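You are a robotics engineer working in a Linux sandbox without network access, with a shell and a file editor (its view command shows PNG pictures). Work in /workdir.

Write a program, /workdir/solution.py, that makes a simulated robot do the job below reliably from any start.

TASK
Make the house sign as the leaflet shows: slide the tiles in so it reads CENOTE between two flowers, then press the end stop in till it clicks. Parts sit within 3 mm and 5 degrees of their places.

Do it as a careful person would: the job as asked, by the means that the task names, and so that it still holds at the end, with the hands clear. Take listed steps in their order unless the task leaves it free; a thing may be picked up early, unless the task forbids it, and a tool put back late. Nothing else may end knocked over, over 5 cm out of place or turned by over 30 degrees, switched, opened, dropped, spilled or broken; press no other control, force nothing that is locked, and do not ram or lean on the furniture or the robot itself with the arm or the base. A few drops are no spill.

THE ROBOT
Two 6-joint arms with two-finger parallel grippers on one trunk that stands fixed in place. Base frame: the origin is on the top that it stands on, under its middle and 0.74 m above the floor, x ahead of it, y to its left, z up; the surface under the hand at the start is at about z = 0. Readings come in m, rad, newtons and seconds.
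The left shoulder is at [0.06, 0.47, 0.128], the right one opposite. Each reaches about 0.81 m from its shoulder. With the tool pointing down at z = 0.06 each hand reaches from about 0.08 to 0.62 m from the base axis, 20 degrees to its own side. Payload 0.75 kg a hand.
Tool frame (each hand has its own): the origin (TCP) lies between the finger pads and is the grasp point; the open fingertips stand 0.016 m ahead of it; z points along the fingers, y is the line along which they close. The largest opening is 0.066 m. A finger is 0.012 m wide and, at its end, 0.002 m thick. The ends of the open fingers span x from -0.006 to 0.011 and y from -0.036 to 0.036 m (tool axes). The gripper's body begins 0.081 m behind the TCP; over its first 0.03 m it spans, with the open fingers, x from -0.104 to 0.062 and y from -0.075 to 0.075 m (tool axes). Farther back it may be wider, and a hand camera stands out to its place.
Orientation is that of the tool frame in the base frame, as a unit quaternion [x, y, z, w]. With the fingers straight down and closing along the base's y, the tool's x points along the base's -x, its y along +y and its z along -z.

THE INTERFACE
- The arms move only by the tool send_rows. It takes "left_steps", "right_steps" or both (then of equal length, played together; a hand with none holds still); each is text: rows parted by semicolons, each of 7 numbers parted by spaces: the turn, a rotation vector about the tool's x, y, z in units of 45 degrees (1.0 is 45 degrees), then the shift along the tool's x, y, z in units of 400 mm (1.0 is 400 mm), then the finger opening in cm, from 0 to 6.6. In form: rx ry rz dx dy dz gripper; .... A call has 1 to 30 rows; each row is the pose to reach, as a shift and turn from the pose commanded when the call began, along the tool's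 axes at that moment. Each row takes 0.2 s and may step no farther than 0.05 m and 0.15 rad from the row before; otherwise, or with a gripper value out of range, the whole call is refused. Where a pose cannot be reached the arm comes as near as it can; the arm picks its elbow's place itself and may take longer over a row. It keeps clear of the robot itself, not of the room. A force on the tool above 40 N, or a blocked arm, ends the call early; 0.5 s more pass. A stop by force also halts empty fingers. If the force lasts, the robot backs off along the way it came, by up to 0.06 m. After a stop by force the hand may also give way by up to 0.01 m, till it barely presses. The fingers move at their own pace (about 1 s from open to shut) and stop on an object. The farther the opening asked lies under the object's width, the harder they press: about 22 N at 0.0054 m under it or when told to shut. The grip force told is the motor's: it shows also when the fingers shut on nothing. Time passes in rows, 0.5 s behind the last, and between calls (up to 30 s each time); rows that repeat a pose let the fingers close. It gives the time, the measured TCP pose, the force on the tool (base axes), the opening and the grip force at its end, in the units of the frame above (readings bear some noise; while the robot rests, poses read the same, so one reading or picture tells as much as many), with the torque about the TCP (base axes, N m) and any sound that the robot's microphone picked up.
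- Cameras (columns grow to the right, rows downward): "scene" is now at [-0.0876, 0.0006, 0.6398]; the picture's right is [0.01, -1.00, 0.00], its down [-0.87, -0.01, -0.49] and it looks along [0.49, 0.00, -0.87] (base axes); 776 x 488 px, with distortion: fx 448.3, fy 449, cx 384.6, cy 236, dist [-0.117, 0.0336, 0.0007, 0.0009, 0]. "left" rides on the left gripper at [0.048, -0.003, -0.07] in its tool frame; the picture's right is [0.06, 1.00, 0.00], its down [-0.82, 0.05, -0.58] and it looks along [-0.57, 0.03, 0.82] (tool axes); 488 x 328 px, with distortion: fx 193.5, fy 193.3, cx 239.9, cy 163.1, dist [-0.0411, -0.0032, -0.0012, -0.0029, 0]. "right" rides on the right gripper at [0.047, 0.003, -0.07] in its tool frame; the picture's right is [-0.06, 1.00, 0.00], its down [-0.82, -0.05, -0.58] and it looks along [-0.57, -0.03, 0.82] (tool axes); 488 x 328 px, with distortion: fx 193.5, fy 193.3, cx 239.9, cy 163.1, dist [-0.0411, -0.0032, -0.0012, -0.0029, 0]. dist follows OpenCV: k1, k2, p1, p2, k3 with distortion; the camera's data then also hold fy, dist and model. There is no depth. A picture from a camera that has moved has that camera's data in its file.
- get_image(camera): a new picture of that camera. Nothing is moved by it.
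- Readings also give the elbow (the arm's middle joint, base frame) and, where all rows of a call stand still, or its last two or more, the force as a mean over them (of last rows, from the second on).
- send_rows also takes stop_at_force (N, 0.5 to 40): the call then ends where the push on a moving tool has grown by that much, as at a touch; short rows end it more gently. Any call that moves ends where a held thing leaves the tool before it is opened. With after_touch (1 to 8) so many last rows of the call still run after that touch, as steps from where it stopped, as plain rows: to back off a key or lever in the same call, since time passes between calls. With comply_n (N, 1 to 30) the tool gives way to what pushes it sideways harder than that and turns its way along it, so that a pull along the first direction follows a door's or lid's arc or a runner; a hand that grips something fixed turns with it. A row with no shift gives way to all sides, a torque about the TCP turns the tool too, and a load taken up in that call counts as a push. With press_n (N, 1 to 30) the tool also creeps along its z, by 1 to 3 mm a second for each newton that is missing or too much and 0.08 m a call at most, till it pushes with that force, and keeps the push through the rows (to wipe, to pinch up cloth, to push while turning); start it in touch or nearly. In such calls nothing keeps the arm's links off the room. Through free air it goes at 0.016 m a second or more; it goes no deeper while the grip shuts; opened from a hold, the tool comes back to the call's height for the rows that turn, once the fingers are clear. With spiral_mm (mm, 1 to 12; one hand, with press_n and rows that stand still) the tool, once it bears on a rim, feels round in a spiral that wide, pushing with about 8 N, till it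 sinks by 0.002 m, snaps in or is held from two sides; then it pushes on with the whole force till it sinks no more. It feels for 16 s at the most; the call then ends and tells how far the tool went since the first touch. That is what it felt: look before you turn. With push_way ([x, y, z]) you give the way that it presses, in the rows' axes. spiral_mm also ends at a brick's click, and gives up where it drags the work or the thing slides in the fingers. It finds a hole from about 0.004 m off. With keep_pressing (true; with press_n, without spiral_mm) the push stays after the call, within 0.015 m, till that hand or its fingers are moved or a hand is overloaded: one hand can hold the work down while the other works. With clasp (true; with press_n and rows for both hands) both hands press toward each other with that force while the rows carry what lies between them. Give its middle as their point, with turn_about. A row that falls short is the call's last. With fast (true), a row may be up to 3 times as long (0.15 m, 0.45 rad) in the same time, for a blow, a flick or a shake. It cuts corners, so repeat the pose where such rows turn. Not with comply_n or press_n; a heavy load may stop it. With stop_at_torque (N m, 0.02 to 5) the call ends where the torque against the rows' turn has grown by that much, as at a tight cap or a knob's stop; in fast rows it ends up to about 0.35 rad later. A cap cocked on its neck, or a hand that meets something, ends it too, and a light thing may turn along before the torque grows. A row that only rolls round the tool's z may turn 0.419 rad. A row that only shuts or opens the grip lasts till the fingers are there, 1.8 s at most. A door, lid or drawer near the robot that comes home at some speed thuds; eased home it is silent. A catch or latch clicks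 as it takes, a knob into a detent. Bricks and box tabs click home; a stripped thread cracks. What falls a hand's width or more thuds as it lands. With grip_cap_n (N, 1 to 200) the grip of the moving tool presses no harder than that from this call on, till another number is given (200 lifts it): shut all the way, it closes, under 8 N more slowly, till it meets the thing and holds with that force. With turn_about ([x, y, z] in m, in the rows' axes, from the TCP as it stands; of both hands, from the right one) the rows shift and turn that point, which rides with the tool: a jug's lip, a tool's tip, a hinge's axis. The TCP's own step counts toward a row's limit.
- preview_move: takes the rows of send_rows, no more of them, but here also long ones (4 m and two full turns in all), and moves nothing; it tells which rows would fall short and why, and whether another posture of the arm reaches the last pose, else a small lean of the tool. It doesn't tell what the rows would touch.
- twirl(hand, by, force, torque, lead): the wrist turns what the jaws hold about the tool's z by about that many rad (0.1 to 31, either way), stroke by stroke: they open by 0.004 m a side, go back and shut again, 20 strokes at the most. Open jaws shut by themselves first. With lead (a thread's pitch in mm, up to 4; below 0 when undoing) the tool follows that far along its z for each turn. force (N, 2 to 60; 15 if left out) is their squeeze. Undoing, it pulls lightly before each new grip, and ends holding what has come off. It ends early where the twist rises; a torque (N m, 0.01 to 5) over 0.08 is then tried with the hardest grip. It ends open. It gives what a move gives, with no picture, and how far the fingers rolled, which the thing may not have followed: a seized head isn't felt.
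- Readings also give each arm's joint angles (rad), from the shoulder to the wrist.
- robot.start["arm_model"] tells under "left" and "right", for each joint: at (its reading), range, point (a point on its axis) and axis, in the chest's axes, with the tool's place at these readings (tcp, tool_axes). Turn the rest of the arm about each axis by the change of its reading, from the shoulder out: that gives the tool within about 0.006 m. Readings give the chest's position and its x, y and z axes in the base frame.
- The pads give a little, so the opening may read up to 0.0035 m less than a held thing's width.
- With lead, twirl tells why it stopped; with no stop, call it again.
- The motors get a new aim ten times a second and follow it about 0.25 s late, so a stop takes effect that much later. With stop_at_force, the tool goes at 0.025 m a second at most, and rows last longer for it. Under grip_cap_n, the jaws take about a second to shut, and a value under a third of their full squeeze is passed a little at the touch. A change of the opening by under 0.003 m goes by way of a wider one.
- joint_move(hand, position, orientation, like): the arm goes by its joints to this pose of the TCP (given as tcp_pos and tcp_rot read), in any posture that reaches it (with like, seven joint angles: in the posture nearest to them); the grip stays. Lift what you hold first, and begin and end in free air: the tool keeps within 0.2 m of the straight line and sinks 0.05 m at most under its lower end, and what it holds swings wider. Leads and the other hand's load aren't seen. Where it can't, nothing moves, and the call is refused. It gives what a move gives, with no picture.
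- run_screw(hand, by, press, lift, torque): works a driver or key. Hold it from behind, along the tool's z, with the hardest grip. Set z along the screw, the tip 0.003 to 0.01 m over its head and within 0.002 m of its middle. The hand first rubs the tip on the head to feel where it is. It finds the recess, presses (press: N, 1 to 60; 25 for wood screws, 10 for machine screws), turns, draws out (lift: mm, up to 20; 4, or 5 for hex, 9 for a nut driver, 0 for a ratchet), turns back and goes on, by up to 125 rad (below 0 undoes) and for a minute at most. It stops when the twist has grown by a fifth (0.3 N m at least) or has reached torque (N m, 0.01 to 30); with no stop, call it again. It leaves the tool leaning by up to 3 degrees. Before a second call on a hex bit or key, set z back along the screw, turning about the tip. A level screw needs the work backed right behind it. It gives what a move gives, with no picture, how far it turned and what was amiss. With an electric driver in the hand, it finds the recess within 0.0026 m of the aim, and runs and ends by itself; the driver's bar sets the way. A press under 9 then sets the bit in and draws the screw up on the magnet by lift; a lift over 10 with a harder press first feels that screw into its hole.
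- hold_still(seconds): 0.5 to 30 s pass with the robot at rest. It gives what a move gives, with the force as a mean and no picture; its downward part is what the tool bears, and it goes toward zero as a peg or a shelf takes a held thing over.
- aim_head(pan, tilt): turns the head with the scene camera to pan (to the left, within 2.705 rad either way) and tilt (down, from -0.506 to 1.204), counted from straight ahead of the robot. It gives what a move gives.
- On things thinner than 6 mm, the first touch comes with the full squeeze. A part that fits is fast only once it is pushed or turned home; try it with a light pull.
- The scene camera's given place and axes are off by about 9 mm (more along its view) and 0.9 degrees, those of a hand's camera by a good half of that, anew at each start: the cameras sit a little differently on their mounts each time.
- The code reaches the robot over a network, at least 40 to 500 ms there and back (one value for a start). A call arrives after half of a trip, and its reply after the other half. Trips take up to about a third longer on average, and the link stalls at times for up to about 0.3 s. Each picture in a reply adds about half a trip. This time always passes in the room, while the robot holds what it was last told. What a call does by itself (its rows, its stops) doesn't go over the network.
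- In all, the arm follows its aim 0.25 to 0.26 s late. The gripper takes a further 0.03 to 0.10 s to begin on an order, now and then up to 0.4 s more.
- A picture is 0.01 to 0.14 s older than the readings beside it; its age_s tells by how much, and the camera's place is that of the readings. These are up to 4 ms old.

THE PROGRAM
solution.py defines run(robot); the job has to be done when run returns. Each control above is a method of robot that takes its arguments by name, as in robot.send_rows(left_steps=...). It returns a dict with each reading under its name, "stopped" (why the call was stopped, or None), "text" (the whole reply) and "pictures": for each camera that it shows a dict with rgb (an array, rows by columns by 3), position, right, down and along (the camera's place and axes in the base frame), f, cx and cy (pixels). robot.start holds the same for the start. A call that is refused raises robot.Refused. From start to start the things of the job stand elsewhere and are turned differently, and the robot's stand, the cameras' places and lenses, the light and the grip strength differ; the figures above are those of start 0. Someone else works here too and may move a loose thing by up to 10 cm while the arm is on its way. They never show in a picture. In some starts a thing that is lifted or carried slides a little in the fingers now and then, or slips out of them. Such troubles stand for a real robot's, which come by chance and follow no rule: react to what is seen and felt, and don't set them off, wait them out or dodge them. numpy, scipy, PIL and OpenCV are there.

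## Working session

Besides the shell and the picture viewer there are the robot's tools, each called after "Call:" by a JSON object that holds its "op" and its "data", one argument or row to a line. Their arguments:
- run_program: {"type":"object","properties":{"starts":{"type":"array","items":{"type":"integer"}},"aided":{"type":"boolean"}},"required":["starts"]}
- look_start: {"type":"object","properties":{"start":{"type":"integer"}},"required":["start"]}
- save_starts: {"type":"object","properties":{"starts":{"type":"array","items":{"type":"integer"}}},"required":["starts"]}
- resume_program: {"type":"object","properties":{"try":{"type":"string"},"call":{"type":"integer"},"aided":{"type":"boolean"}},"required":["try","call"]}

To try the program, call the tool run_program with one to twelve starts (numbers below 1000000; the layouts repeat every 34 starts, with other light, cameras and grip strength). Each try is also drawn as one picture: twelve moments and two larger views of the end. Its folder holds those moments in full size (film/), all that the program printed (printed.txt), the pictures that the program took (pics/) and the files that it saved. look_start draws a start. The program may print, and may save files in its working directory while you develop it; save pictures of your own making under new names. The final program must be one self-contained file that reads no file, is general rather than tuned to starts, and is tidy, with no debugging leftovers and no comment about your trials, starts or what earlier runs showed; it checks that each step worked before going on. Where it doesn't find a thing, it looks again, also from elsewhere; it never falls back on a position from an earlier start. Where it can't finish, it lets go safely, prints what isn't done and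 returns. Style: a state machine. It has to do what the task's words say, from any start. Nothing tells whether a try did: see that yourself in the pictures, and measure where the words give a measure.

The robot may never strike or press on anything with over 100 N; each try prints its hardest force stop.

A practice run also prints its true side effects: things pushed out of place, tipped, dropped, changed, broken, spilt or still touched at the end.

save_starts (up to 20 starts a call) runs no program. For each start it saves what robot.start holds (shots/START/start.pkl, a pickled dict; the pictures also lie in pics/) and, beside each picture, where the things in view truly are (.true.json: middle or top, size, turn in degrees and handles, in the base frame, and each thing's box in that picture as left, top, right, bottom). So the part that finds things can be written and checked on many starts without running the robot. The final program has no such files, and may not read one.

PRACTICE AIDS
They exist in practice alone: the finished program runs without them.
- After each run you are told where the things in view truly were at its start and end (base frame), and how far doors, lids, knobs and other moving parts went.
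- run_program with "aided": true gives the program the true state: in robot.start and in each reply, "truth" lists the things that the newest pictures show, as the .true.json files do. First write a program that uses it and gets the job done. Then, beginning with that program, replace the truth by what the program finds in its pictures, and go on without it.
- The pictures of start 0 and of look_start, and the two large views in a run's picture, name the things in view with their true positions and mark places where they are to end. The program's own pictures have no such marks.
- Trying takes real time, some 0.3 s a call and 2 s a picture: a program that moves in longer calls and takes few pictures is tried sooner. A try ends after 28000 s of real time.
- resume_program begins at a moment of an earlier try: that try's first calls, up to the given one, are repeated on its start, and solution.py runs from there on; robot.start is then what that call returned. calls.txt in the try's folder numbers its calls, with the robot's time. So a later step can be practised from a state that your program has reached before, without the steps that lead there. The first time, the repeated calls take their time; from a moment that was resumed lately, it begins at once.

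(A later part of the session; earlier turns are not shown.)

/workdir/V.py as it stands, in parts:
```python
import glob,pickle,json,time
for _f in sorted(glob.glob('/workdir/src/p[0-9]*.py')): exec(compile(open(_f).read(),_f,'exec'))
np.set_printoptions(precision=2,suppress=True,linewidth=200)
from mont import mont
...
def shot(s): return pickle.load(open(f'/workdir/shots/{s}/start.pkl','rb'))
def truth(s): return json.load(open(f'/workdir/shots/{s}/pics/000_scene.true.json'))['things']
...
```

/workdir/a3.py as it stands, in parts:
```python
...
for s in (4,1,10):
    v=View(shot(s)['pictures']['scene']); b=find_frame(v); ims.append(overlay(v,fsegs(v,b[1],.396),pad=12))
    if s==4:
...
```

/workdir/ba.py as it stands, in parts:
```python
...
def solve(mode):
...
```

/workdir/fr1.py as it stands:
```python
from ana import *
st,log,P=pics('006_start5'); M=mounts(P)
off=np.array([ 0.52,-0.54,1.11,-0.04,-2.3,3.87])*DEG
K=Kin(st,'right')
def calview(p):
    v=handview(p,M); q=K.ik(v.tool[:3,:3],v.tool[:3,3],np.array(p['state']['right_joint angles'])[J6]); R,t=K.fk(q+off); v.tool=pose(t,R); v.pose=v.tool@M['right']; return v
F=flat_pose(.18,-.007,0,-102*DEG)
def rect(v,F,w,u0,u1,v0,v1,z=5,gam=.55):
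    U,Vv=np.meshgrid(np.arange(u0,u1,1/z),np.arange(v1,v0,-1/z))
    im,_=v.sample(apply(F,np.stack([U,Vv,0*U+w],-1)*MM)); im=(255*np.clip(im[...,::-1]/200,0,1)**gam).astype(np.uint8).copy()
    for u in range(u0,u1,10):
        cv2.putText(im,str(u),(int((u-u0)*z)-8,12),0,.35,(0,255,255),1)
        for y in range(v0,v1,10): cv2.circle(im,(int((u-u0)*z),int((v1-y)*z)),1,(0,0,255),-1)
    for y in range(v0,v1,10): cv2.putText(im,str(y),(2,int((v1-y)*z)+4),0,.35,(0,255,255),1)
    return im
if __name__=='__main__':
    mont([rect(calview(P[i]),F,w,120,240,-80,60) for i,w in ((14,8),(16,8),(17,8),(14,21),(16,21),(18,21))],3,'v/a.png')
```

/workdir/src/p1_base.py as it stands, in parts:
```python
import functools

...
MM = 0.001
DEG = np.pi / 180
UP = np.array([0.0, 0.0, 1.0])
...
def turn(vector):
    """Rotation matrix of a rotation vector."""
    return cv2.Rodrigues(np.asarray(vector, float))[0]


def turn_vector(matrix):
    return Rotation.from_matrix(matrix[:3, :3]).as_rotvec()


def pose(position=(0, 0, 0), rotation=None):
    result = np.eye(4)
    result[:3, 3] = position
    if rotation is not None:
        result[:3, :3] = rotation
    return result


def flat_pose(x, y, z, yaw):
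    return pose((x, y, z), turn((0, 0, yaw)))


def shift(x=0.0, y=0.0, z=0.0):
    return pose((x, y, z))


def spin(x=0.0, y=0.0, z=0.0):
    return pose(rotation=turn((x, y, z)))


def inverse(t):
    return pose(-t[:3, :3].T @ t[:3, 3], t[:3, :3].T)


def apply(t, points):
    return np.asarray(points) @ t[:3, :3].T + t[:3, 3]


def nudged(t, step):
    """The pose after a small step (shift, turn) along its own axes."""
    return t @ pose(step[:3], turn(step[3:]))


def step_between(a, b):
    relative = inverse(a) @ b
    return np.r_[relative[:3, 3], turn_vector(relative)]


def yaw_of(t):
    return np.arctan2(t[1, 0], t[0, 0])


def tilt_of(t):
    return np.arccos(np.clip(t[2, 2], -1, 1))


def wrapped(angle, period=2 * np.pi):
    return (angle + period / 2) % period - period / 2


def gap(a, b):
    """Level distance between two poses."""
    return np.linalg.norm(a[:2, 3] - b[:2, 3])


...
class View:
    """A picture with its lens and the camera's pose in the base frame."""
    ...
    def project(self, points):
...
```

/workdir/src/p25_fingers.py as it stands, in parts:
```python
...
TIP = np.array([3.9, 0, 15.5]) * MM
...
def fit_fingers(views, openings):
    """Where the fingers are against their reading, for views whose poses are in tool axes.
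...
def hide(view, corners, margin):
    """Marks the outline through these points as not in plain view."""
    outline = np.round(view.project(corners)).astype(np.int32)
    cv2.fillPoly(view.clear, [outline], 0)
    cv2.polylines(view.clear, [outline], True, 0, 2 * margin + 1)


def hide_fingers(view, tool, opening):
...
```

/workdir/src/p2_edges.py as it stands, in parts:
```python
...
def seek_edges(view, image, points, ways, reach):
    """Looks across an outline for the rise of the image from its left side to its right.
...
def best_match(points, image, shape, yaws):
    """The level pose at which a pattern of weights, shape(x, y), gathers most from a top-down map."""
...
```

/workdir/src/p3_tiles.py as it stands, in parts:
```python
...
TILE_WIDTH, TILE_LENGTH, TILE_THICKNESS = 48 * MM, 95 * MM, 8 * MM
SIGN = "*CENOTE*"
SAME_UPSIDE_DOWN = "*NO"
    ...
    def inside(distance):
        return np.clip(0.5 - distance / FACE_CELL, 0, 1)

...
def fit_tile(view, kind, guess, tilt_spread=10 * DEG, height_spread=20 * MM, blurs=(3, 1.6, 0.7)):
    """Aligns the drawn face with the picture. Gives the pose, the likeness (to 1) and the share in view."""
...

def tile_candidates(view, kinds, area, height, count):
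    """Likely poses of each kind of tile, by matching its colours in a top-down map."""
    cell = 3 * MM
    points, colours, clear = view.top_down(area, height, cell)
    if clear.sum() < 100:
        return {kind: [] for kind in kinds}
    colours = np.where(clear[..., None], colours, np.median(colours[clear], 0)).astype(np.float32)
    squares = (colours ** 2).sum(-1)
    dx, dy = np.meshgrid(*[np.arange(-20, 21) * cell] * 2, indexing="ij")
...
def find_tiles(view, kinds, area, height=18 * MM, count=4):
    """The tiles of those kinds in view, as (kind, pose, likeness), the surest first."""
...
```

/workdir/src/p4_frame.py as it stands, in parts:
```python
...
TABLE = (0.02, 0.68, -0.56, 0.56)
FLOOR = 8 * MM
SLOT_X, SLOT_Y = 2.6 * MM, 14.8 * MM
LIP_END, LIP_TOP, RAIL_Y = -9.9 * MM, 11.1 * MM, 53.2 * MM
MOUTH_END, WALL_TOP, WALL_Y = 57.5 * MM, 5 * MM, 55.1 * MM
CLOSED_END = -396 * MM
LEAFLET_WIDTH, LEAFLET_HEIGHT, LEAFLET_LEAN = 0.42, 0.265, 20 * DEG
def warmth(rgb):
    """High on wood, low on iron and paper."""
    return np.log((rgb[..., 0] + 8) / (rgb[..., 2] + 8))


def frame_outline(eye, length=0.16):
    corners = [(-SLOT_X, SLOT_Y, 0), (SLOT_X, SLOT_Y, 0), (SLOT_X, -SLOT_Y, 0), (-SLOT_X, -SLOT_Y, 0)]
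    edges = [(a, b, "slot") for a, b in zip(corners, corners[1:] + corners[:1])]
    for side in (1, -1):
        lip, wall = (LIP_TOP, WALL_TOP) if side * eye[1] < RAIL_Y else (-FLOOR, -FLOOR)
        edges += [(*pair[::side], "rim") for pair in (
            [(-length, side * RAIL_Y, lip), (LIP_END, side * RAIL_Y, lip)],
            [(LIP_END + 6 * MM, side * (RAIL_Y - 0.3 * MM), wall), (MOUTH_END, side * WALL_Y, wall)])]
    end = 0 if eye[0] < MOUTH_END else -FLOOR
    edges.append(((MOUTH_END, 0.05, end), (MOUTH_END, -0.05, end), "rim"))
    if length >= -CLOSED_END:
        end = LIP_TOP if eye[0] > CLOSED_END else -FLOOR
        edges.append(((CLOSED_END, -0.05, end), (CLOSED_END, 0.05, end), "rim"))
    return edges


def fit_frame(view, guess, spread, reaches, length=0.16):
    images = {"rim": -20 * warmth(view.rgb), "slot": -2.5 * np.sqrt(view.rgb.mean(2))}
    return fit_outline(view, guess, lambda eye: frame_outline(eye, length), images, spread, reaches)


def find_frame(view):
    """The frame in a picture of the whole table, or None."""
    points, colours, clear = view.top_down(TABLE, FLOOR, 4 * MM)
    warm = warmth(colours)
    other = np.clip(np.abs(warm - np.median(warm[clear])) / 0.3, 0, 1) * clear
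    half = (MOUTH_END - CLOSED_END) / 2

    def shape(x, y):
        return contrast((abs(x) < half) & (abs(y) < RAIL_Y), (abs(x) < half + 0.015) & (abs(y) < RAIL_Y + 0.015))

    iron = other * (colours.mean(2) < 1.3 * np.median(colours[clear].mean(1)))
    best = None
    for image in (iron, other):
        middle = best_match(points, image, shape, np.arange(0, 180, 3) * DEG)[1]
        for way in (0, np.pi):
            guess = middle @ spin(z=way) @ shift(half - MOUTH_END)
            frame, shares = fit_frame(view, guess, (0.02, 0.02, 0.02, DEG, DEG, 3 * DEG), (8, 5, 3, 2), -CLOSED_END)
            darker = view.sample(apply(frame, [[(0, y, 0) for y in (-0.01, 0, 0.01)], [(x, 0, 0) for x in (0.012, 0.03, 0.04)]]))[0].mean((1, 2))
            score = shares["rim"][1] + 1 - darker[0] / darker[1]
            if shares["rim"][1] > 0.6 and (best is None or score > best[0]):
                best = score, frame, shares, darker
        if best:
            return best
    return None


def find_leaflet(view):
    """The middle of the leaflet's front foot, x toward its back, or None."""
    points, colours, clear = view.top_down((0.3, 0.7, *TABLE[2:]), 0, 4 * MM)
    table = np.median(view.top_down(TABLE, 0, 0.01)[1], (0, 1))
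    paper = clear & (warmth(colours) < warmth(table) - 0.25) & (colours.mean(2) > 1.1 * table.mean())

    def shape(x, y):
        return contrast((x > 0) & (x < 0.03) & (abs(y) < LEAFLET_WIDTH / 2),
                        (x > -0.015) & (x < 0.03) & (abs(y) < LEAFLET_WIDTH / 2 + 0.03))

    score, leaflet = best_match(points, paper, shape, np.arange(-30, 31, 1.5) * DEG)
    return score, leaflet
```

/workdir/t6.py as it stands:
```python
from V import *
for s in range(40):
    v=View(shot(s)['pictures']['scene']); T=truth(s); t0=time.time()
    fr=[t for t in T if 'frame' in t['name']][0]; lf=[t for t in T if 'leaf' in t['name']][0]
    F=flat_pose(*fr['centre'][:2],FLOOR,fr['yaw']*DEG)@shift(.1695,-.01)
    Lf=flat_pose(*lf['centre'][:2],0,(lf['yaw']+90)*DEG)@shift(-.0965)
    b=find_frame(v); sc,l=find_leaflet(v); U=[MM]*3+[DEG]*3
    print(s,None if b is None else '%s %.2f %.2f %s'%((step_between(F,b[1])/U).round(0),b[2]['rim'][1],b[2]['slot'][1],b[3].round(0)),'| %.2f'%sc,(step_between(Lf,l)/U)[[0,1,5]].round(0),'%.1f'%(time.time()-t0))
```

View /workdir/v/a.png

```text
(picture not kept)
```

```bash
cd /workdir; export OMP_NUM_THREADS=1; cat > fr3.py <<'E'
from fr1 import *
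from scipy.optimize import least_squares
G0=dict(F=8,su=2.55,sv=14.4,uL=-9.6,Wo=51.7,Wi=42,H=19,uE=56,M0=51.5,M1=54,Hm=13,t=3.5,Wb=51.7)
def edges(g,eye,far):
    F,su,sv,uL,Wo,Wi,H,uE,M0,M1,Hm,t,Wb=g; E=[]; uC=uE-454
    c=[(-su,sv,F),(su,sv,F),(su,-sv,F),(-su,-sv,F)]
    for a,b in zip(c,c[1:]+c[:1]): E.append((a,b,'dark',8 if a[0]==b[0] else 2))
    for s in (1,-1):
        top=s*eye[1]<51.7; W=Wo if top else Wb
        L=[((far,s*W,H*top),(uL,s*W,H*top),'iron',30),((uL+6,s*M0,Hm*top),(uE,s*M1,Hm*top),'iron',14),((far,s*Wi,H),(uL,s*Wi,H),'dark',30),((uL+6,s*(M0-t),Hm),(uE,s*(M1-t),Hm),'dark',14),((uL,s*Wo,H),(uL,s*Wi,H),'light',3)]
        E+=[(a,b,k,n) if s>0 else (b,a,k,n) for a,b,k,n in L]
    top=eye[0]<56; E.append(((uE,50,F*top),(uE,-50,F*top),'iron',24))
    E.append(((uC,-48,H),(uC,48,H),'iron',16))
    P=[];W=[];K=[];N=[]
    for i,(a,b,k,n) in enumerate(E):
        a,b=np.array(a,float),np.array(b,float); f=(np.arange(n)+1)/(n+1)
        P.append(a+(b-a)*f[:,None]); W.append(np.tile((b-a)/np.linalg.norm(b-a),(n,1))); K+=[k]*n; N+=[i]*n
    return np.concatenate(P)*MM,np.concatenate(W),np.array(K),np.array(N)
views=[calview(P[i]) for i in (13,14,16,17,18,19,20)]; nh=len(views); F0=[F@shift(.1755,-.010,0)]*nh
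for s in (0,3,4,5,6,8,10,17,19,22,23,30):
    v=View(shot(s)['pictures']['scene']); f=find_frame(v)[1]; views.append(v); F0.append(flat_pose(*f[:2,3],f[2,3]-.008,yaw_of(f)))
def ims(v):
    l=np.sqrt(v.rgb.mean(2)); return dict(dark=-l,light=l,iron=-12*warmth(v.rgb))
I=[ims(v) for v in views]; far=[-150]*nh+[-390]*99
g0=np.array(list(G0.values()),float); n=len(views)
x=np.r_[np.zeros(6),g0,np.zeros(6*n)]
U=np.array([MM]*3+[DEG]*3)
def fp(x,i): return nudged(nudged(F0[i],x[:6]*U*(i<nh)),x[19+6*i:25+6*i]*U)
sig=np.r_[np.tile([.5,.5,.5,.3,.3,.2],nh),np.tile([9,9,12,.6,.6,2],n-nh)]
for reach in (5,3,2,2):
    obs=[]
    for i,v in enumerate(views):
        T=fp(x,i); eye=apply(inverse(T),v.pose[:3,3])/MM; p,w,k,N=edges(x[6:19],eye,far[i]); nr=np.zeros((len(p),2));o=np.zeros(len(p));r=o.copy()
        for kk in set(k):
            m=k==kk; nr[m],o[m],r[m]=seek_edges(v,I[i][kk],apply(T,p[m]),w[m]@T[:3,:3].T,reach)
        obs.append((eye,nr,v.project(apply(T,p))+nr*o[:,None],np.clip(r/.3,0,1)*((k=='iron')|(N<4)|(i<nh)),N,r))
    def res(x,raw=False):
        out=[(((v.project(apply(fp(x,i),edges(x[6:19],obs[i][0],far[i])[0]))-obs[i][2])*obs[i][1]).sum(1)) for i,v in enumerate(views)]
        if raw: return out
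        return np.concatenate([o*obs[i][3]/.7 for i,o in enumerate(out)]+[x[:6]/[9,9,3,1,1,9],(x[6:19]-g0)/[3,2,2,3,3,3,3,3,3,3,3,2,3],x[19:]/sig])
    x=least_squares(res,x,loss='soft_l1',max_nfev=4).x
print(x[:6],{k:round(float(v),2) for k,v in zip(G0,x[6:19])})
print(x[19:].reshape(-1,6))
R=res(x,True)
for j in range(16): print(j,' '.join('%5.2f'%(np.median(R[i][m])) if (m:=(obs[i][4]==j)&(obs[i][3]>.3)).sum()>1 else '  -  ' for i in range(n)))
E
python fr3.py
```

```text
left mount [-2.83 -1.1   5.72  0.19  0.03  0.17] 0.9166666666666666
right mount [-6.88 -0.39  9.31  0.2   0.25  0.08] 0.9656862745098039
[ 0.07  0.11  0.53  0.05 -0.31 -0.29] {'F': 8.38, 'su': 2.54, 'sv': 14.51, 'uL': -9.61, 'Wo': 52.61, 'Wi': 42.78, 'H': 18.99, 'uE': 57.54, 'M0': 51.52, 'M1': 53.6, 'Hm': 13.08, 't': 3.61, 'Wb': 50.95}
[[ 0.02 -0.21 -0.06 -0.02 -0.21  0.29]
 [-0.13  0.27  0.14  0.05 -0.03 -0.08]
 [-0.43 -0.6  -0.3  -0.02 -0.08  0.33]
 [ 0.53 -0.73 -0.01  0.06 -0.14  0.06]
 [ 0.55  0.6   0.42 -0.01  0.32 -0.59]
 [-0.53  0.68  0.24 -0.02  0.35 -0.25]
 [ 0.06  0.1   0.08  0.01 -0.48  0.02]
 [ 0.16  0.16  0.1   0.03  0.71 -1.43]
 [ 0.42  0.05  0.09  0.06 -0.48 -0.74]
 [ 0.13 -0.15  0.05 -0.1   0.2   0.21]
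 [ 0.06 -0.01  0.09 -0.09  0.32  0.01]
 [-0.03  0.01  0.08  0.06  0.39 -0.21]
 [ 0.36  0.07 -0.02  0.12 -0.35 -0.1 ]
 [ 0.39  0.06 -0.01  0.14 -0.52 -0.4 ]
 [ 0.04 -0.16  0.03 -0.02  0.29  0.1 ]
 [ 0.1  -0.03  0.11  0.1   0.3   0.08]
 [ 0.47 -0.05  0.01 -0.14 -0.49  0.28]
 [ 0.31 -0.09  0.05 -0.05 -0.03  0.12]
 [ 0.2  -0.22 -0.09 -0.07 -0.21  0.09]]
0 -0.64 -0.80  0.21  0.27 -0.57 -0.20   -   -0.52  0.75 -0.70 -0.86 -1.25  0.61  0.68 -0.49  0.95 -0.59 -0.97 -0.96
1 -0.49 -0.26 -0.12  0.33  0.54 -0.30   -    0.05  0.72  0.40 -0.01  0.10  0.20  0.62  0.59  0.29  0.43  0.65  0.16
2  0.11 -0.05  0.39 -0.35  0.37 -0.59   -    1.43 -0.79  0.99  0.87  1.39 -0.45 -0.75  0.97 -0.49  0.91  0.66  0.99
3 -0.06 -0.44 -0.09 -0.01  0.25  1.40   -    0.06 -0.71 -0.54 -0.37  0.09 -0.26 -0.66 -0.39 -0.05 -0.60 -0.75 -0.22
4 -0.30 -0.99 -0.10 -0.41 -1.67 -1.66 -0.06 -1.24 -0.00 -0.30 -0.40 -0.13 -0.37 -0.44 -0.19 -0.54 -0.59 -0.19 -0.38
5  0.17  0.52 -0.08 -0.03  0.22  0.71   -   -0.05 -1.07 -0.56 -0.35  0.16 -0.69 -0.81 -0.61 -0.58 -0.40 -0.61 -2.48
6 -0.32 -0.90 -0.33 -0.26 -2.11 -2.16 -0.79   -     -     -     -     -     -     -     -     -     -     -     -  
7  0.04  0.28  0.34  0.07 -0.83 -0.65   -     -     -     -     -     -     -     -     -     -     -     -     -  
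8  0.08 -0.40 -0.45 -0.04 -1.28 -1.92   -     -     -     -     -     -     -     -     -     -     -     -     -  
9   -   -0.33   -   -1.36  0.30  0.43  0.42  1.87 -0.53  0.03 -0.02  0.67 -0.37 -0.18  0.12 -0.53 -1.14 -0.16 -0.11
10   -    0.31  0.76   -    1.06   -     -   -0.09 -0.00 -0.48 -0.54  0.15 -0.63 -0.45 -0.10 -0.01 -0.77 -0.14  0.01
11   -   -0.02   -   -1.06  0.53  0.41  0.12   -     -     -     -     -     -     -     -     -     -     -     -  
12   -    0.19 -0.36   -   -0.37   -     -     -     -     -     -     -     -     -     -     -     -     -     -  
13   -    0.36   -     -    1.14 -0.20   -     -     -     -     -     -     -     -     -     -     -     -     -  
14 -2.11 -1.65 -1.50 -2.62   -     -     -   -0.18  0.32  0.05  0.01 -0.11 -0.10 -0.09 -0.15 -0.06 -0.11  0.01 -0.09
15   -     -     -     -   -0.17   -    0.13  3.33 -0.42  0.60  0.72  0.60  0.39  0.10  1.24  0.88  0.55  0.55  0.44
```

```bash
cd /workdir; export OMP_NUM_THREADS=1; python - <<'E'
s=open('fr3.py').read()
s=s.replace("    x=least_squares(res,x,loss='soft_l1',max_nfev=4).x","""    r0=res(x); J=np.stack([(res(x+1e-4*e)-r0)/1e-4 for e in np.eye(len(x))],1); d=np.zeros(len(x)); npr=len(x)
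    for it in range(15):
        w=1/(1+(r0+J@d)**2/4); w[-npr:]=1; d=-np.linalg.solve((J.T*w)@J,(J.T*w)@r0)
    x=x+d""").replace("(5,3,2,2)","(5,4,3,2,2)")
open('fr3.py','w').write(s)
E
python fr3.py
```

```text
left mount [-2.83 -1.1   5.72  0.19  0.03  0.17] 0.9166666666666666
right mount [-6.88 -0.39  9.31  0.2   0.25  0.08] 0.9656862745098039
[ 0.08  0.08  6.17  0.35 -0.31 -0.1 ] {'F': 1.56, 'su': 2.58, 'sv': 14.56, 'uL': -9.7, 'Wo': 52.61, 'Wi': 42.62, 'H': 12.63, 'uE': 56.63, 'M0': 51.74, 'M1': 53.41, 'Hm': 7.67, 't': 3.84, 'Wb': 51.48}
[[-0.01 -0.19  0.04 -0.22 -0.08  0.06]
 [-0.12  0.15  0.27  0.12 -0.36 -0.02]
 [-0.33 -0.59  0.11 -0.29 -0.03  0.08]
 [ 0.4  -0.33 -0.63  0.15 -0.05 -0.09]
 [ 0.53  0.32  0.03 -0.02  0.37 -0.22]
 [-0.66  0.56  0.01  0.09  0.4   0.19]
 [ 0.2   0.08  0.34  0.21 -0.27 -0.  ]
 [ 0.19 -5.99 16.5  -0.01  0.8  -0.81]
 [ 2.18  0.58  6.62  0.   -0.43 -0.95]
 [ 0.97 -1.95  7.34  0.23  0.44  0.23]
 [ 0.14 -2.09  9.12 -0.25  0.05 -0.08]
 [-3.5  -8.86 20.49 -0.05  1.21  0.29]
 [ 1.01  1.56  6.75  0.19 -0.21 -0.03]
 [ 2.1   0.72  5.28 -0.01  0.26 -0.65]
 [ 0.46 -2.45  8.35  0.24  0.8   0.18]
 [-0.28  2.7  10.55  0.45 -0.27  0.33]
 [ 1.09 -1.21  6.87 -0.86 -0.35  0.25]
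 [ 1.47 -1.35  6.71 -0.05  0.46  0.18]
 [ 1.38 -2.26  4.93 -0.56  0.45  0.01]]
0 -0.18 -0.51  0.48  0.36  0.16  0.05   -    0.47  0.49  0.05 -0.25 -0.53 -0.27 -0.07  0.27  0.19  0.11 -0.28  0.59
1 -0.43 -0.33 -0.16  0.23  0.38  0.85   -    0.10  0.03 -0.23 -0.36  0.20 -0.28  0.01  0.18  0.05 -0.04  0.02 -0.27
2 -0.18 -0.16  0.23 -0.05  0.05 -0.77   -    0.08 -0.48  0.06  0.18  0.27  0.39 -0.10  0.06  0.08  0.26 -0.15 -0.55
3 -0.17 -0.44 -0.14  0.05  0.34  0.28   -    0.00  0.03  0.03 -0.06 -0.12  0.12 -0.07 -0.00  0.09 -0.19 -0.10  0.19
4 -0.12 -0.39  0.01 -0.13  0.11  0.11  0.34  0.02  0.28  0.11  0.08 -0.03  0.18  0.17  0.05  0.05 -0.19  0.05  0.30
5 -0.17  0.27 -0.37 -0.24  0.26  0.49   -   -0.03 -0.19 -0.10 -0.20  0.03 -0.09 -0.00 -0.20  0.04  0.06 -0.15 -1.19
6  0.13 -0.00  0.02  0.22 -0.10 -0.13 -0.17   -     -     -     -     -     -     -     -     -     -     -     -  
7  0.04  0.25  0.24 -0.02 -0.23 -0.42   -     -     -     -     -     -     -     -     -     -     -     -     -  
8  0.07  0.00 -0.58  0.09 -0.11 -0.22   -     -     -     -     -     -     -     -     -     -     -     -     -  
9   -   -0.26   -   -0.19 -0.00 -0.17  0.16  0.24 -0.08  0.17  0.06 -0.02  0.04  0.07  0.12 -0.10 -0.44  0.02  0.19
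10   -    0.08  0.30   -    0.43   -     -   -0.20 -0.03  0.03 -0.04  0.14 -0.17 -0.08  0.02  0.09  0.01  0.22 -0.26
11   -    0.03   -    0.32 -0.03  0.15 -0.04   -     -     -     -     -     -     -     -     -     -     -     -  
12   -    0.33 -0.31   -   -0.57   -     -     -     -     -     -     -     -     -     -     -     -     -     -  
13   -    0.10   -     -    0.16 -0.00   -     -     -     -     -     -     -     -     -     -     -     -     -  
14  0.06 -0.11  0.02 -0.10   -     -     -   -0.03  0.01  0.09  0.07 -0.08  0.09 -0.01 -0.03  0.04  0.08 -0.01  0.22
15   -     -     -     -    0.22   -   -0.18  0.02 -0.01 -0.03 -0.03  0.01  0.03  0.04  0.03  0.05  0.09  0.00  0.03
```

```bash
cd /workdir; export OMP_NUM_THREADS=1; python - <<'E'
s=open('src/p4_frame.py').read()
s=s.replace("""FLOOR = 8 * MM
SLOT_X, SLOT_Y = 2.6 * MM, 14.8 * MM
LIP_END, LIP_TOP, RAIL_Y = -9.9 * MM, 11.1 * MM, 53.2 * MM
MOUTH_END, WALL_TOP, WALL_Y = 57.5 * MM, 5 * MM, 55.1 * MM
CLOSED_END = -396 * MM""","""FLOOR, PLATE = 9 * MM, 1.5 * MM
SLOT_X, SLOT_Y = 2.6 * MM, 14.6 * MM
LIP_END, LIP_TOP, RAIL_Y = -9.7 * MM, 11.1 * MM, 52.6 * MM
MOUTH_END, WALL_TOP, WALL_Y = 56.6 * MM, 6 * MM, 53.4 * MM
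CLOSED_END = -397.4 * MM""")
s=s.replace("""(-FLOOR, -FLOOR)""","(-PLATE, -PLATE)").replace("else -FLOOR","else -PLATE").replace("RAIL_Y - 0.3 * MM","RAIL_Y - 0.9 * MM")
open('src/p4_frame.py','w').write(s)
E
python t6.py
```

```text
0 [-4.  9. -8. -0.  1.  0.] 0.92 1.00 [ 1. 48.] | 0.60 [11.  5.  0.] 0.3
1 [-10.   2. -15.  -1.   0.   0.] 0.92 1.00 [ 5. 52.] | 0.85 [-12.  17.   0.] 0.3
2 [ 5. 20.  4.  2. -0. -1.] 0.79 1.00 [ 1. 52.] | 0.85 [-28.  -2.  -1.] 0.3
3 [14. -8.  3.  0. -1. -1.] 0.86 1.00 [ 3. 57.] | 0.91 [16.  3. -0.] 0.3
4 [  7. -15.   0.  -0.   0.  -0.] 0.95 1.00 [ 2. 46.] | 0.87 [-10.   2.  -0.] 0.3
5 [10.  1. -4. -1. -0.  1.] 0.90 1.00 [ 2. 45.] | 0.91 [ -5. -12.   1.] 0.3
6 [-12.  -3.  19.  -0.   1.  -0.] 0.93 1.00 [ 1. 39.] | 0.89 [34.  2. -1.] 0.3
7 [ 1. -9. -2. -1. -0.  0.] 0.85 1.00 [ 2. 34.] | 0.77 [-8. -3.  1.] 0.3
8 [  8. -15. -12.   0.  -0.  -1.] 0.88 1.00 [ 1. 55.] | 0.82 [ 2.  5. -0.] 0.3
9 [ 4.  1. -3. -1.  0.  1.] 0.91 1.00 [ 0. 36.] | 0.93 [ 4. -5.  1.] 0.3
10 [ 8.  3.  7.  0. -0.  1.] 0.91 1.00 [ 2. 54.] | 0.78 [8. 8. 1.] 0.3
11 [-12.  -8.   3.  -1.   1.  -1.] 0.90 1.00 [ 0. 34.] | 0.85 [ 6. 13. -1.] 0.3
12 [  9.  20. -13.  -1.  -1.   0.] 0.89 1.00 [ 1. 36.] | 0.85 [11. -6.  2.] 0.3
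13 [-10.  -4. -25.  -1.   1.   0.] 0.89 1.00 [ 1. 35.] | 0.79 [-29.  17.   0.] 0.3
14 [ 8.  5. -2.  4.  1. -0.] 0.95 1.00 [ 2. 59.] | 0.83 [-5. 40.  0.] 0.3
15 [ 14. -22.  -3.   2.   1.  -1.] 0.83 1.00 [ 0. 47.] | 0.95 [17. 14.  0.] 0.3
16 [-12.  -3. -20.  -1.   0.   0.] 0.82 1.00 [ 1. 37.] | 0.84 [-20.  19.   1.] 0.3
17 [-7.  6.  8. -0.  1.  0.] 0.95 1.00 [ 0. 31.] | 0.90 [22.  2.  0.] 0.3
18 [12. -5. 10.  1. -0.  0.] 0.83 1.00 [ 2. 61.] | 0.87 [17. 21.  0.] 0.3
19 [ 4.  4. 10.  1. -1. -1.] 0.82 1.00 [ 0. 61.] | 0.72 [ 4. 23. -1.] 0.3
20 [-13.  -1.   0.  -2.  -1.  -1.] 0.93 0.85 [ 7. 40.] | 0.82 [ 0. 13. -1.] 0.3
21 [11. -6. 15. -1. -0.  1.] 0.91 1.00 [ 0. 36.] | 0.91 [ 9. -1.  1.] 0.3
22 [  9. -13.   5.  -1.  -0.   0.] 0.84 1.00 [ 1. 55.] | 0.82 [-7. -7.  1.] 0.3
23 [11. -2. -9. -0.  0. -0.] 0.90 1.00 [ 1. 33.] | 0.92 [ -1. -15.  -0.] 0.3
24 [ -2.  -4. -23.   2.  -1.   1.] 0.89 1.00 [ 0. 59.] | 0.92 [-21.  -2.   0.] 0.3
25 [ 18. -20.   3.   3.   1.   0.] 0.96 1.00 [ 1. 51.] | 0.92 [30. 22.  1.] 0.3
26 [-1.  7.  8. -2. -2. -0.] 0.99 1.00 [ 9. 42.] | 0.90 [16. 16.  0.] 0.3
27 [-2.  6.  0.  1.  0. -1.] 0.79 1.00 [ 1. 57.] | 0.85 [-12. -11.  -1.] 0.3
28 [-4. -4.  0.  1.  0.  0.] 0.90 1.00 [ 3. 49.] | 0.87 [10. -1.  0.] 0.3
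29 [ -3.   9. -13.  -1.  -0.  -1.] 0.78 1.00 [ 1. 40.] | 0.94 [4. 2. 0.] 0.3
30 [ 16. -12.  18.  -1.  -0.  -1.] 0.89 1.00 [ 1. 29.] | 0.87 [ 10. -25.  -2.] 0.3
31 [ 1. -4. -1.  1. -1.  1.] 0.84 1.00 [ 5. 56.] | 0.93 [ 5.  5. -0.] 0.3
32 [ 7. -9. 10.  0. -0.  0.] 0.87 1.00 [ 2. 54.] | 0.70 [26. 32.  0.] 0.3
33 [-5.  6. -3.  1.  0.  2.] 0.83 1.00 [ 4. 79.] | 0.69 [-7.  0.  2.] 0.3
34 [-8. 10. -5. -1.  1. -0.] 1.00 1.00 [ 1. 46.] | 0.60 [15. 10.  0.] 0.3
35 [ 0. 12.  8. -0.  0. -0.] 0.87 1.00 [ 2. 42.] | 0.84 [26. -5.  0.] 0.3
36 [15. 19.  3.  2. -0. -0.] 0.76 1.00 [ 1. 67.] | 0.98 [-27.  10.  -1.] 0.3
37 [ 4. -0.  7.  1. -0. -1.] 0.91 1.00 [ 2. 55.] | 0.90 [ 8. -4. -0.] 0.3
38 [-21. -11. -11.  -1.   1.   0.] 0.85 1.00 [ 3. 43.] | 0.88 [-13.  26.  -0.] 0.3
39 [-7. -7.  6. -1. -0.  1.] 0.87 1.00 [ 0. 38.] | 0.87 [-2. 24. -0.] 0.3
```

```bash
cd /workdir; export OMP_NUM_THREADS=1; python - <<'E'
s=open('src/p4_frame.py').read()
a=s.index("    best = None\n    for image in (iron, other):"); b=s.index("def find_leaflet")
s=s[:a]+'''    for image in (iron, other):
        middle = best_match(points, image, shape, np.arange(0, 180, 3) * DEG)[1]
        fits = [fit_frame(view, middle @ spin(z=way) @ shift(half - MOUTH_END),
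                          (0.02, 0.02, height_spread, DEG / 2, DEG / 2, 3 * DEG), (8, 5, 3, 2), -CLOSED_END)
                for way in (0, np.pi)]
        frame, shares = max(fits, key=lambda fit: fit[1]["rim"][1] + fit[1]["slot"][1])
        if shares["rim"][1] > 0.6:
            return levelled(frame)
    return None


'''+s[b:]
s=s.replace("def find_frame(view):","def find_frame(view, height_spread):").replace("    return score, leaflet\n","    return leaflet if score > 0.35 else None\n")
open('src/p4_frame.py','w').write(s)
s=open('src/p1_base.py').read()
s=s.replace('''def wrapped(''','''def levelled(t):
    return flat_pose(*t[:3, 3], yaw_of(t))


def wrapped(''')
open('src/p1_base.py','w').write(s)
s=open('src/p3_tiles.py').read()
s=s.replace('''def tile_candidates(''','''def tile_corners(margin=0.0, depth=0.0):
    return np.array([(x * (TILE_WIDTH / 2 + margin), y * (TILE_LENGTH / 2 + margin), -depth)
                     for x, y in ((-1, -1), (1, -1), (1, 1), (-1, 1))])


def hide_tile(view, tile):
    hide(view, apply(tile, np.r_[tile_corners(), tile_corners(depth=TILE_THICKNESS)]), 2)


def tile_candidates(''')
open('src/p3_tiles.py','w').write(s)
s=open('src/p25_fingers.py').read()
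s=s.replace('''    """Marks the outline through these points as not in plain view."""
    outline = np.round(view.project(corners)).astype(np.int32)''','''    """Marks what lies behind a body with these corners as not in plain view."""
    outline = cv2.convexHull(np.round(view.project(corners)).astype(np.int32))''')
open('src/p25_fingers.py','w').write(s)
E
cat > src/p5_arm.py <<'E'


# ---------------------------------------------------------------- one arm

DOWN = np.diag([-1.0, 1.0, -1.0])
WIDE_OPEN = 66 * MM


class Trouble(Exception):
    """A step did not work out."""


def about(axis, angle):
    return turn(np.eye(3)[axis] * angle)


def read_pose(reply, side):
    return pose(reply[side + "_tcp_pos"], Rotation.from_quat(reply[side + "_tcp_rot"]).as_matrix())


def downward(position, heading=0.0, pitch=0.0):
    """A tool pose with the fingers down; pitch swings them away from the camera's side."""
    return pose(position, about(2, heading) @ about(1, -pitch) @ DOWN)


def lean_and_heading(tool):
    axis = np.cross(-UP, tool[:3, 2])
    lean = axis * np.arccos(np.clip(-tool[2, 2], -1, 1)) / (np.linalg.norm(axis) + 1e-12)
    return lean, yaw_of(turn(-lean) @ tool[:3, :3] @ DOWN)


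def raised(tool, by):
    return shift(z=by) @ tool


class Linkage:
    """The arm's geometry: waist, shoulder, elbow, forearm roll, wrist pitch and wrist roll."""

    def __init__(self, start, side):
        model = start["arm_model"][side]
        shoulder, elbow, wrist = np.array(model["point"])[[1, 3, 5]]
        self.shoulder = shoulder + start["chest position"]
        self.upper, self.fore = np.linalg.norm(elbow - shoulder), np.linalg.norm(wrist - elbow)
        self.hand = np.linalg.norm(model["tcp"] - wrist)
        moving = [0, 1, 3, 4, 5, 6]
        self.low, self.high = np.array(model["range"])[moving].T
        bent = self.angles(read_pose(start, side))[1] - model["at"][1]
        self.low[1:5] = self.low[1] + bent, 0.2, -1.9, 0.2
        self.high[1:4] = self.high[1] + bent, self.high[2] - bent, 1.9

    def tool(self, q):
        upper, fore = about(2, q[0]) @ about(1, q[1]), about(2, q[0]) @ about(1, q[1] + q[2])
        hand = fore @ about(2, q[3]) @ about(1, q[4]) @ about(2, q[5])
        return pose(self.shoulder + self.upper * upper[:, 2] + self.fore * fore[:, 2] + self.hand * hand[:, 2], hand)

    def angles(self, tool):
        x, y, z = wrist = tool[:3, 3] - self.hand * tool[:3, 2] - self.shoulder
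        bend = np.arccos(np.clip((wrist @ wrist - self.upper ** 2 - self.fore ** 2) / (2 * self.upper * self.fore), -1, 1))
        lean = np.arctan2(np.hypot(x, y), z) - np.arctan2(self.fore * np.sin(bend), self.upper + self.fore * np.cos(bend))
        waist = np.arctan2(y, x)
        rest = (about(2, waist) @ about(1, lean + bend)).T @ tool[:3, :3]
        return np.array([waist, lean, bend, np.arctan2(rest[1, 2], rest[0, 2]), np.arccos(np.clip(rest[2, 2], -1, 1)),
                         np.arctan2(rest[2, 1], -rest[2, 0])])

    def leeway(self, q):
        return min((q - self.low).min(), (self.high - q).min())

    def sag(self, q):
        """How far the arm's weight turns each soft joint past its command."""
        roll, wrist = (100 * (self.tool(q - 0.01 * np.eye(6)[joint]) - self.tool(q))[2, 3] for joint in (3, 4))
        fore = self.fore * np.sin(q[1] + q[2])
        reach = self.upper * np.sin(q[1]) + fore
        return np.array([0, 54.5 * reach + 14 * wrist, 22 * fore + 9 * wrist, 38 * roll, 18 * wrist, 0]) / 1000


class Drive:
    """Moves the tool along true paths, leading each joint by what its friction takes."""

    def __init__(self, robot, side):
        self.robot, self.side = robot, side
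        self.links = Linkage(robot.start, side)
        self.offsets = np.zeros(6)
        self.learned = np.zeros((2, 6))
        self.aim = None
        self.asked_opening = WIDE_OPEN
        self.take(robot.start)

    def take(self, reply):
        self.reply = reply
        self.read = read_pose(reply, self.side)
        self.q = self.links.angles(self.read)
        self.tool = self.links.tool(self.q + self.offsets)
        self.opening = reply[self.side + "_finger_gap"]

    def joints_for(self, tool):
        return self.links.angles(tool) - self.offsets

    def leeway(self, tool):
        q = self.joints_for(tool)
        return min(self.links.leeway(q), self.links.leeway(q + self.offsets))

    def band(self, q):
        """The leads of command over reading between which each joint stays still."""
        sag = self.links.sag(q)
        middle = np.array([0, 2.2, 0, 0, 0.3, 0.4]) / 1000 - sag
        play = np.array([2.7, 5.2, 3.4, 2.2, 3.0, 3.2]) / 1000 + 0.58 * np.abs(sag)
        return np.array([middle - play, middle + play]) + self.learned

    def anchor(self):
        """Commands the present pose outright, so that later rows start from a known command."""
        aim = self.links.tool(self.q + self.band(self.q).mean(0))
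        self.take(self.robot.joint_move(hand=self.side, position=aim[:3, 3].tolist(), like=self.reply[self.side + "_joint angles"],
                                        orientation=Rotation.from_matrix(aim[:3, :3]).as_quat().tolist()))
        self.aim = aim

    def play(self, steps, **options):
        """Sends rows (shift, turn) from the commanded pose, which is unknown until the caller sets it again."""
        text = ";".join(" ".join(f"{v:.6f}" for v in (*step[3:] / (45 * DEG), *step[:3] / 0.4, 100 * self.asked_opening))
                        for step in steps)
        self.aim = None
        self.take(self.robot.send_rows(**{self.side + "_steps": text}, **options))

    def send(self, aims):
        """Plays commanded poses as rows, with more rows where a step is too long."""
        rows, last = [], self.aim
        for aim in aims:
            step = step_between(last, aim)
            count = int(max(np.linalg.norm(step[:3]) / 0.049, np.linalg.norm(step[3:]) / 0.147)) + 1
            rows += [nudged(last, step * k / count) for k in range(1, count)] + [aim]
            last = aim
        while rows:
            steps = [step_between(self.aim, row) for row in rows[:30]]
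            steps = steps[:next((k for k, step in enumerate(steps) if np.linalg.norm(step[3:]) > 2.95), None)]
            self.play(steps)
            if self.reply["stopped"] or "out of reach" in self.reply["text"]:
                raise Trouble(f"the {self.side} arm stopped short ({self.reply['stopped'] or 'out of reach'})")
            self.aim, rows = rows[len(steps) - 1], rows[len(steps):]

    def follow(self, tools, free=True):
        """Runs through true poses, one a row, and ends with no pull on any joint.

        After a move through free air, what each joint missed by corrects its friction band.
        """
        path = np.array([self.q] + [self.joints_for(tool) for tool in tools])
        ways, still = [np.zeros(6)], path[0].copy()
        for q in path[1:]:
            moved = np.abs(q - still) > 0.0008
            ways.append(np.where(moved, np.sign(q - still), ways[-1]))
            still[moved] = q[moved]
        commands = []
        for q, way in zip(path, ways[1:] + ways[-1:]):
            low, high = self.band(q)
            commands.append(q + (low + high + way * (high - low)) / 2)
        self.send([self.links.tool(q) for q in commands + [commands[-1], path[-1] + (low + high) / 2]])
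        if free:
            self.learned += 0.25 * np.clip(path[-1] - self.q, -0.008, 0.008) * (ways[-1] == [[-1], [1]])

    def line(self, start, goal, speed=1.0, ending=0.08):
        """Poses along a straight way, turning the way round that the wrist allows, and slow at both ends."""
        (lean, heading), (end_lean, end_heading) = lean_and_heading(start), lean_and_heading(goal)
        joints = self.joints_for(goal) - self.joints_for(start)
        swing = joints[0] - joints[5] + wrapped(end_heading - heading - joints[0] + joints[5])
        way = goal[:3, 3] - start[:3, 3]
        size = max(np.linalg.norm(way) / 0.04, np.hypot(swing, np.linalg.norm(end_lean - lean)) / 0.125) / speed + 1e-6
        for count in range(1, 400):
            pace = np.minimum(1, np.minimum(0.5 * np.arange(1, count + 1), ending * 2.5 ** np.arange(count)[::-1]))
            if pace.sum() >= size:
                break
        return [pose(start[:3, 3] + f * way, turn(lean + f * (end_lean - lean)) @ about(2, heading + f * swing) @ DOWN)
                for f in np.cumsum(pace) / pace.sum()]

    def route(self, goals, speed=1.0):
        tools = [self.tool]
        for number, goal in enumerate(goals, 1):
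            tools += self.line(tools[-1], goal, speed, 0.08 if number == len(goals) else 0.4)
        return tools[1:]

    def move(self, *goals, speed=1.0, free=True):
        tools = self.route(goals, speed)
        if min(map(self.leeway, tools)) < min(0, self.leeway(self.tool)) - 0.04:
            raise Trouble(f"the {self.side} arm cannot reach that far")
        self.follow(tools, free)

    def settle(self, goal, level=0.6 * MM, height=1.2 * MM, tries=3):
        """Corrects until the fingertips are this near their place."""
        for _ in range(tries):
            miss = apply(goal, TIP) - apply(self.tool, TIP)
            if np.linalg.norm(miss[:2]) < level and abs(miss[2]) < height:
                return
            self.move(goal)

    def grip(self, opening):
        """Takes any push off the tool, then opens or shuts the fingers."""
        rest = self.links.tool(self.q + self.band(self.q).mean(0))
        if np.linalg.norm(step_between(self.aim, rest)[:3]) > 1.5 * MM:
            self.send([rest])
        self.asked_opening = opening
        self.send([self.aim])
E
cat > src/p6_hand.py <<'E'


# ---------------------------------------------------------------- a hand with its camera, among obstacles

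HAND_POINTS = MM * np.array(
    [(x, side * y, z) for side in (1, -1) for x, y, z in (
        (4, 38, 16), (20, 62, -36), (-28, 50, -56), (35, 76, -81), (-35, 76, -81), (35, 76, -115), (-35, 76, -115),
        (62, 20, -65), (-104, 25, -95), (-104, 25, -145), (45, 35, -200), (-45, 35, -200))])
POLE_RADIUS, FOOT_RADIUS, FOOT_HEIGHT = 0.025, 0.065, 0.16


class Hand(Drive):
    def __init__(self, robot, side):
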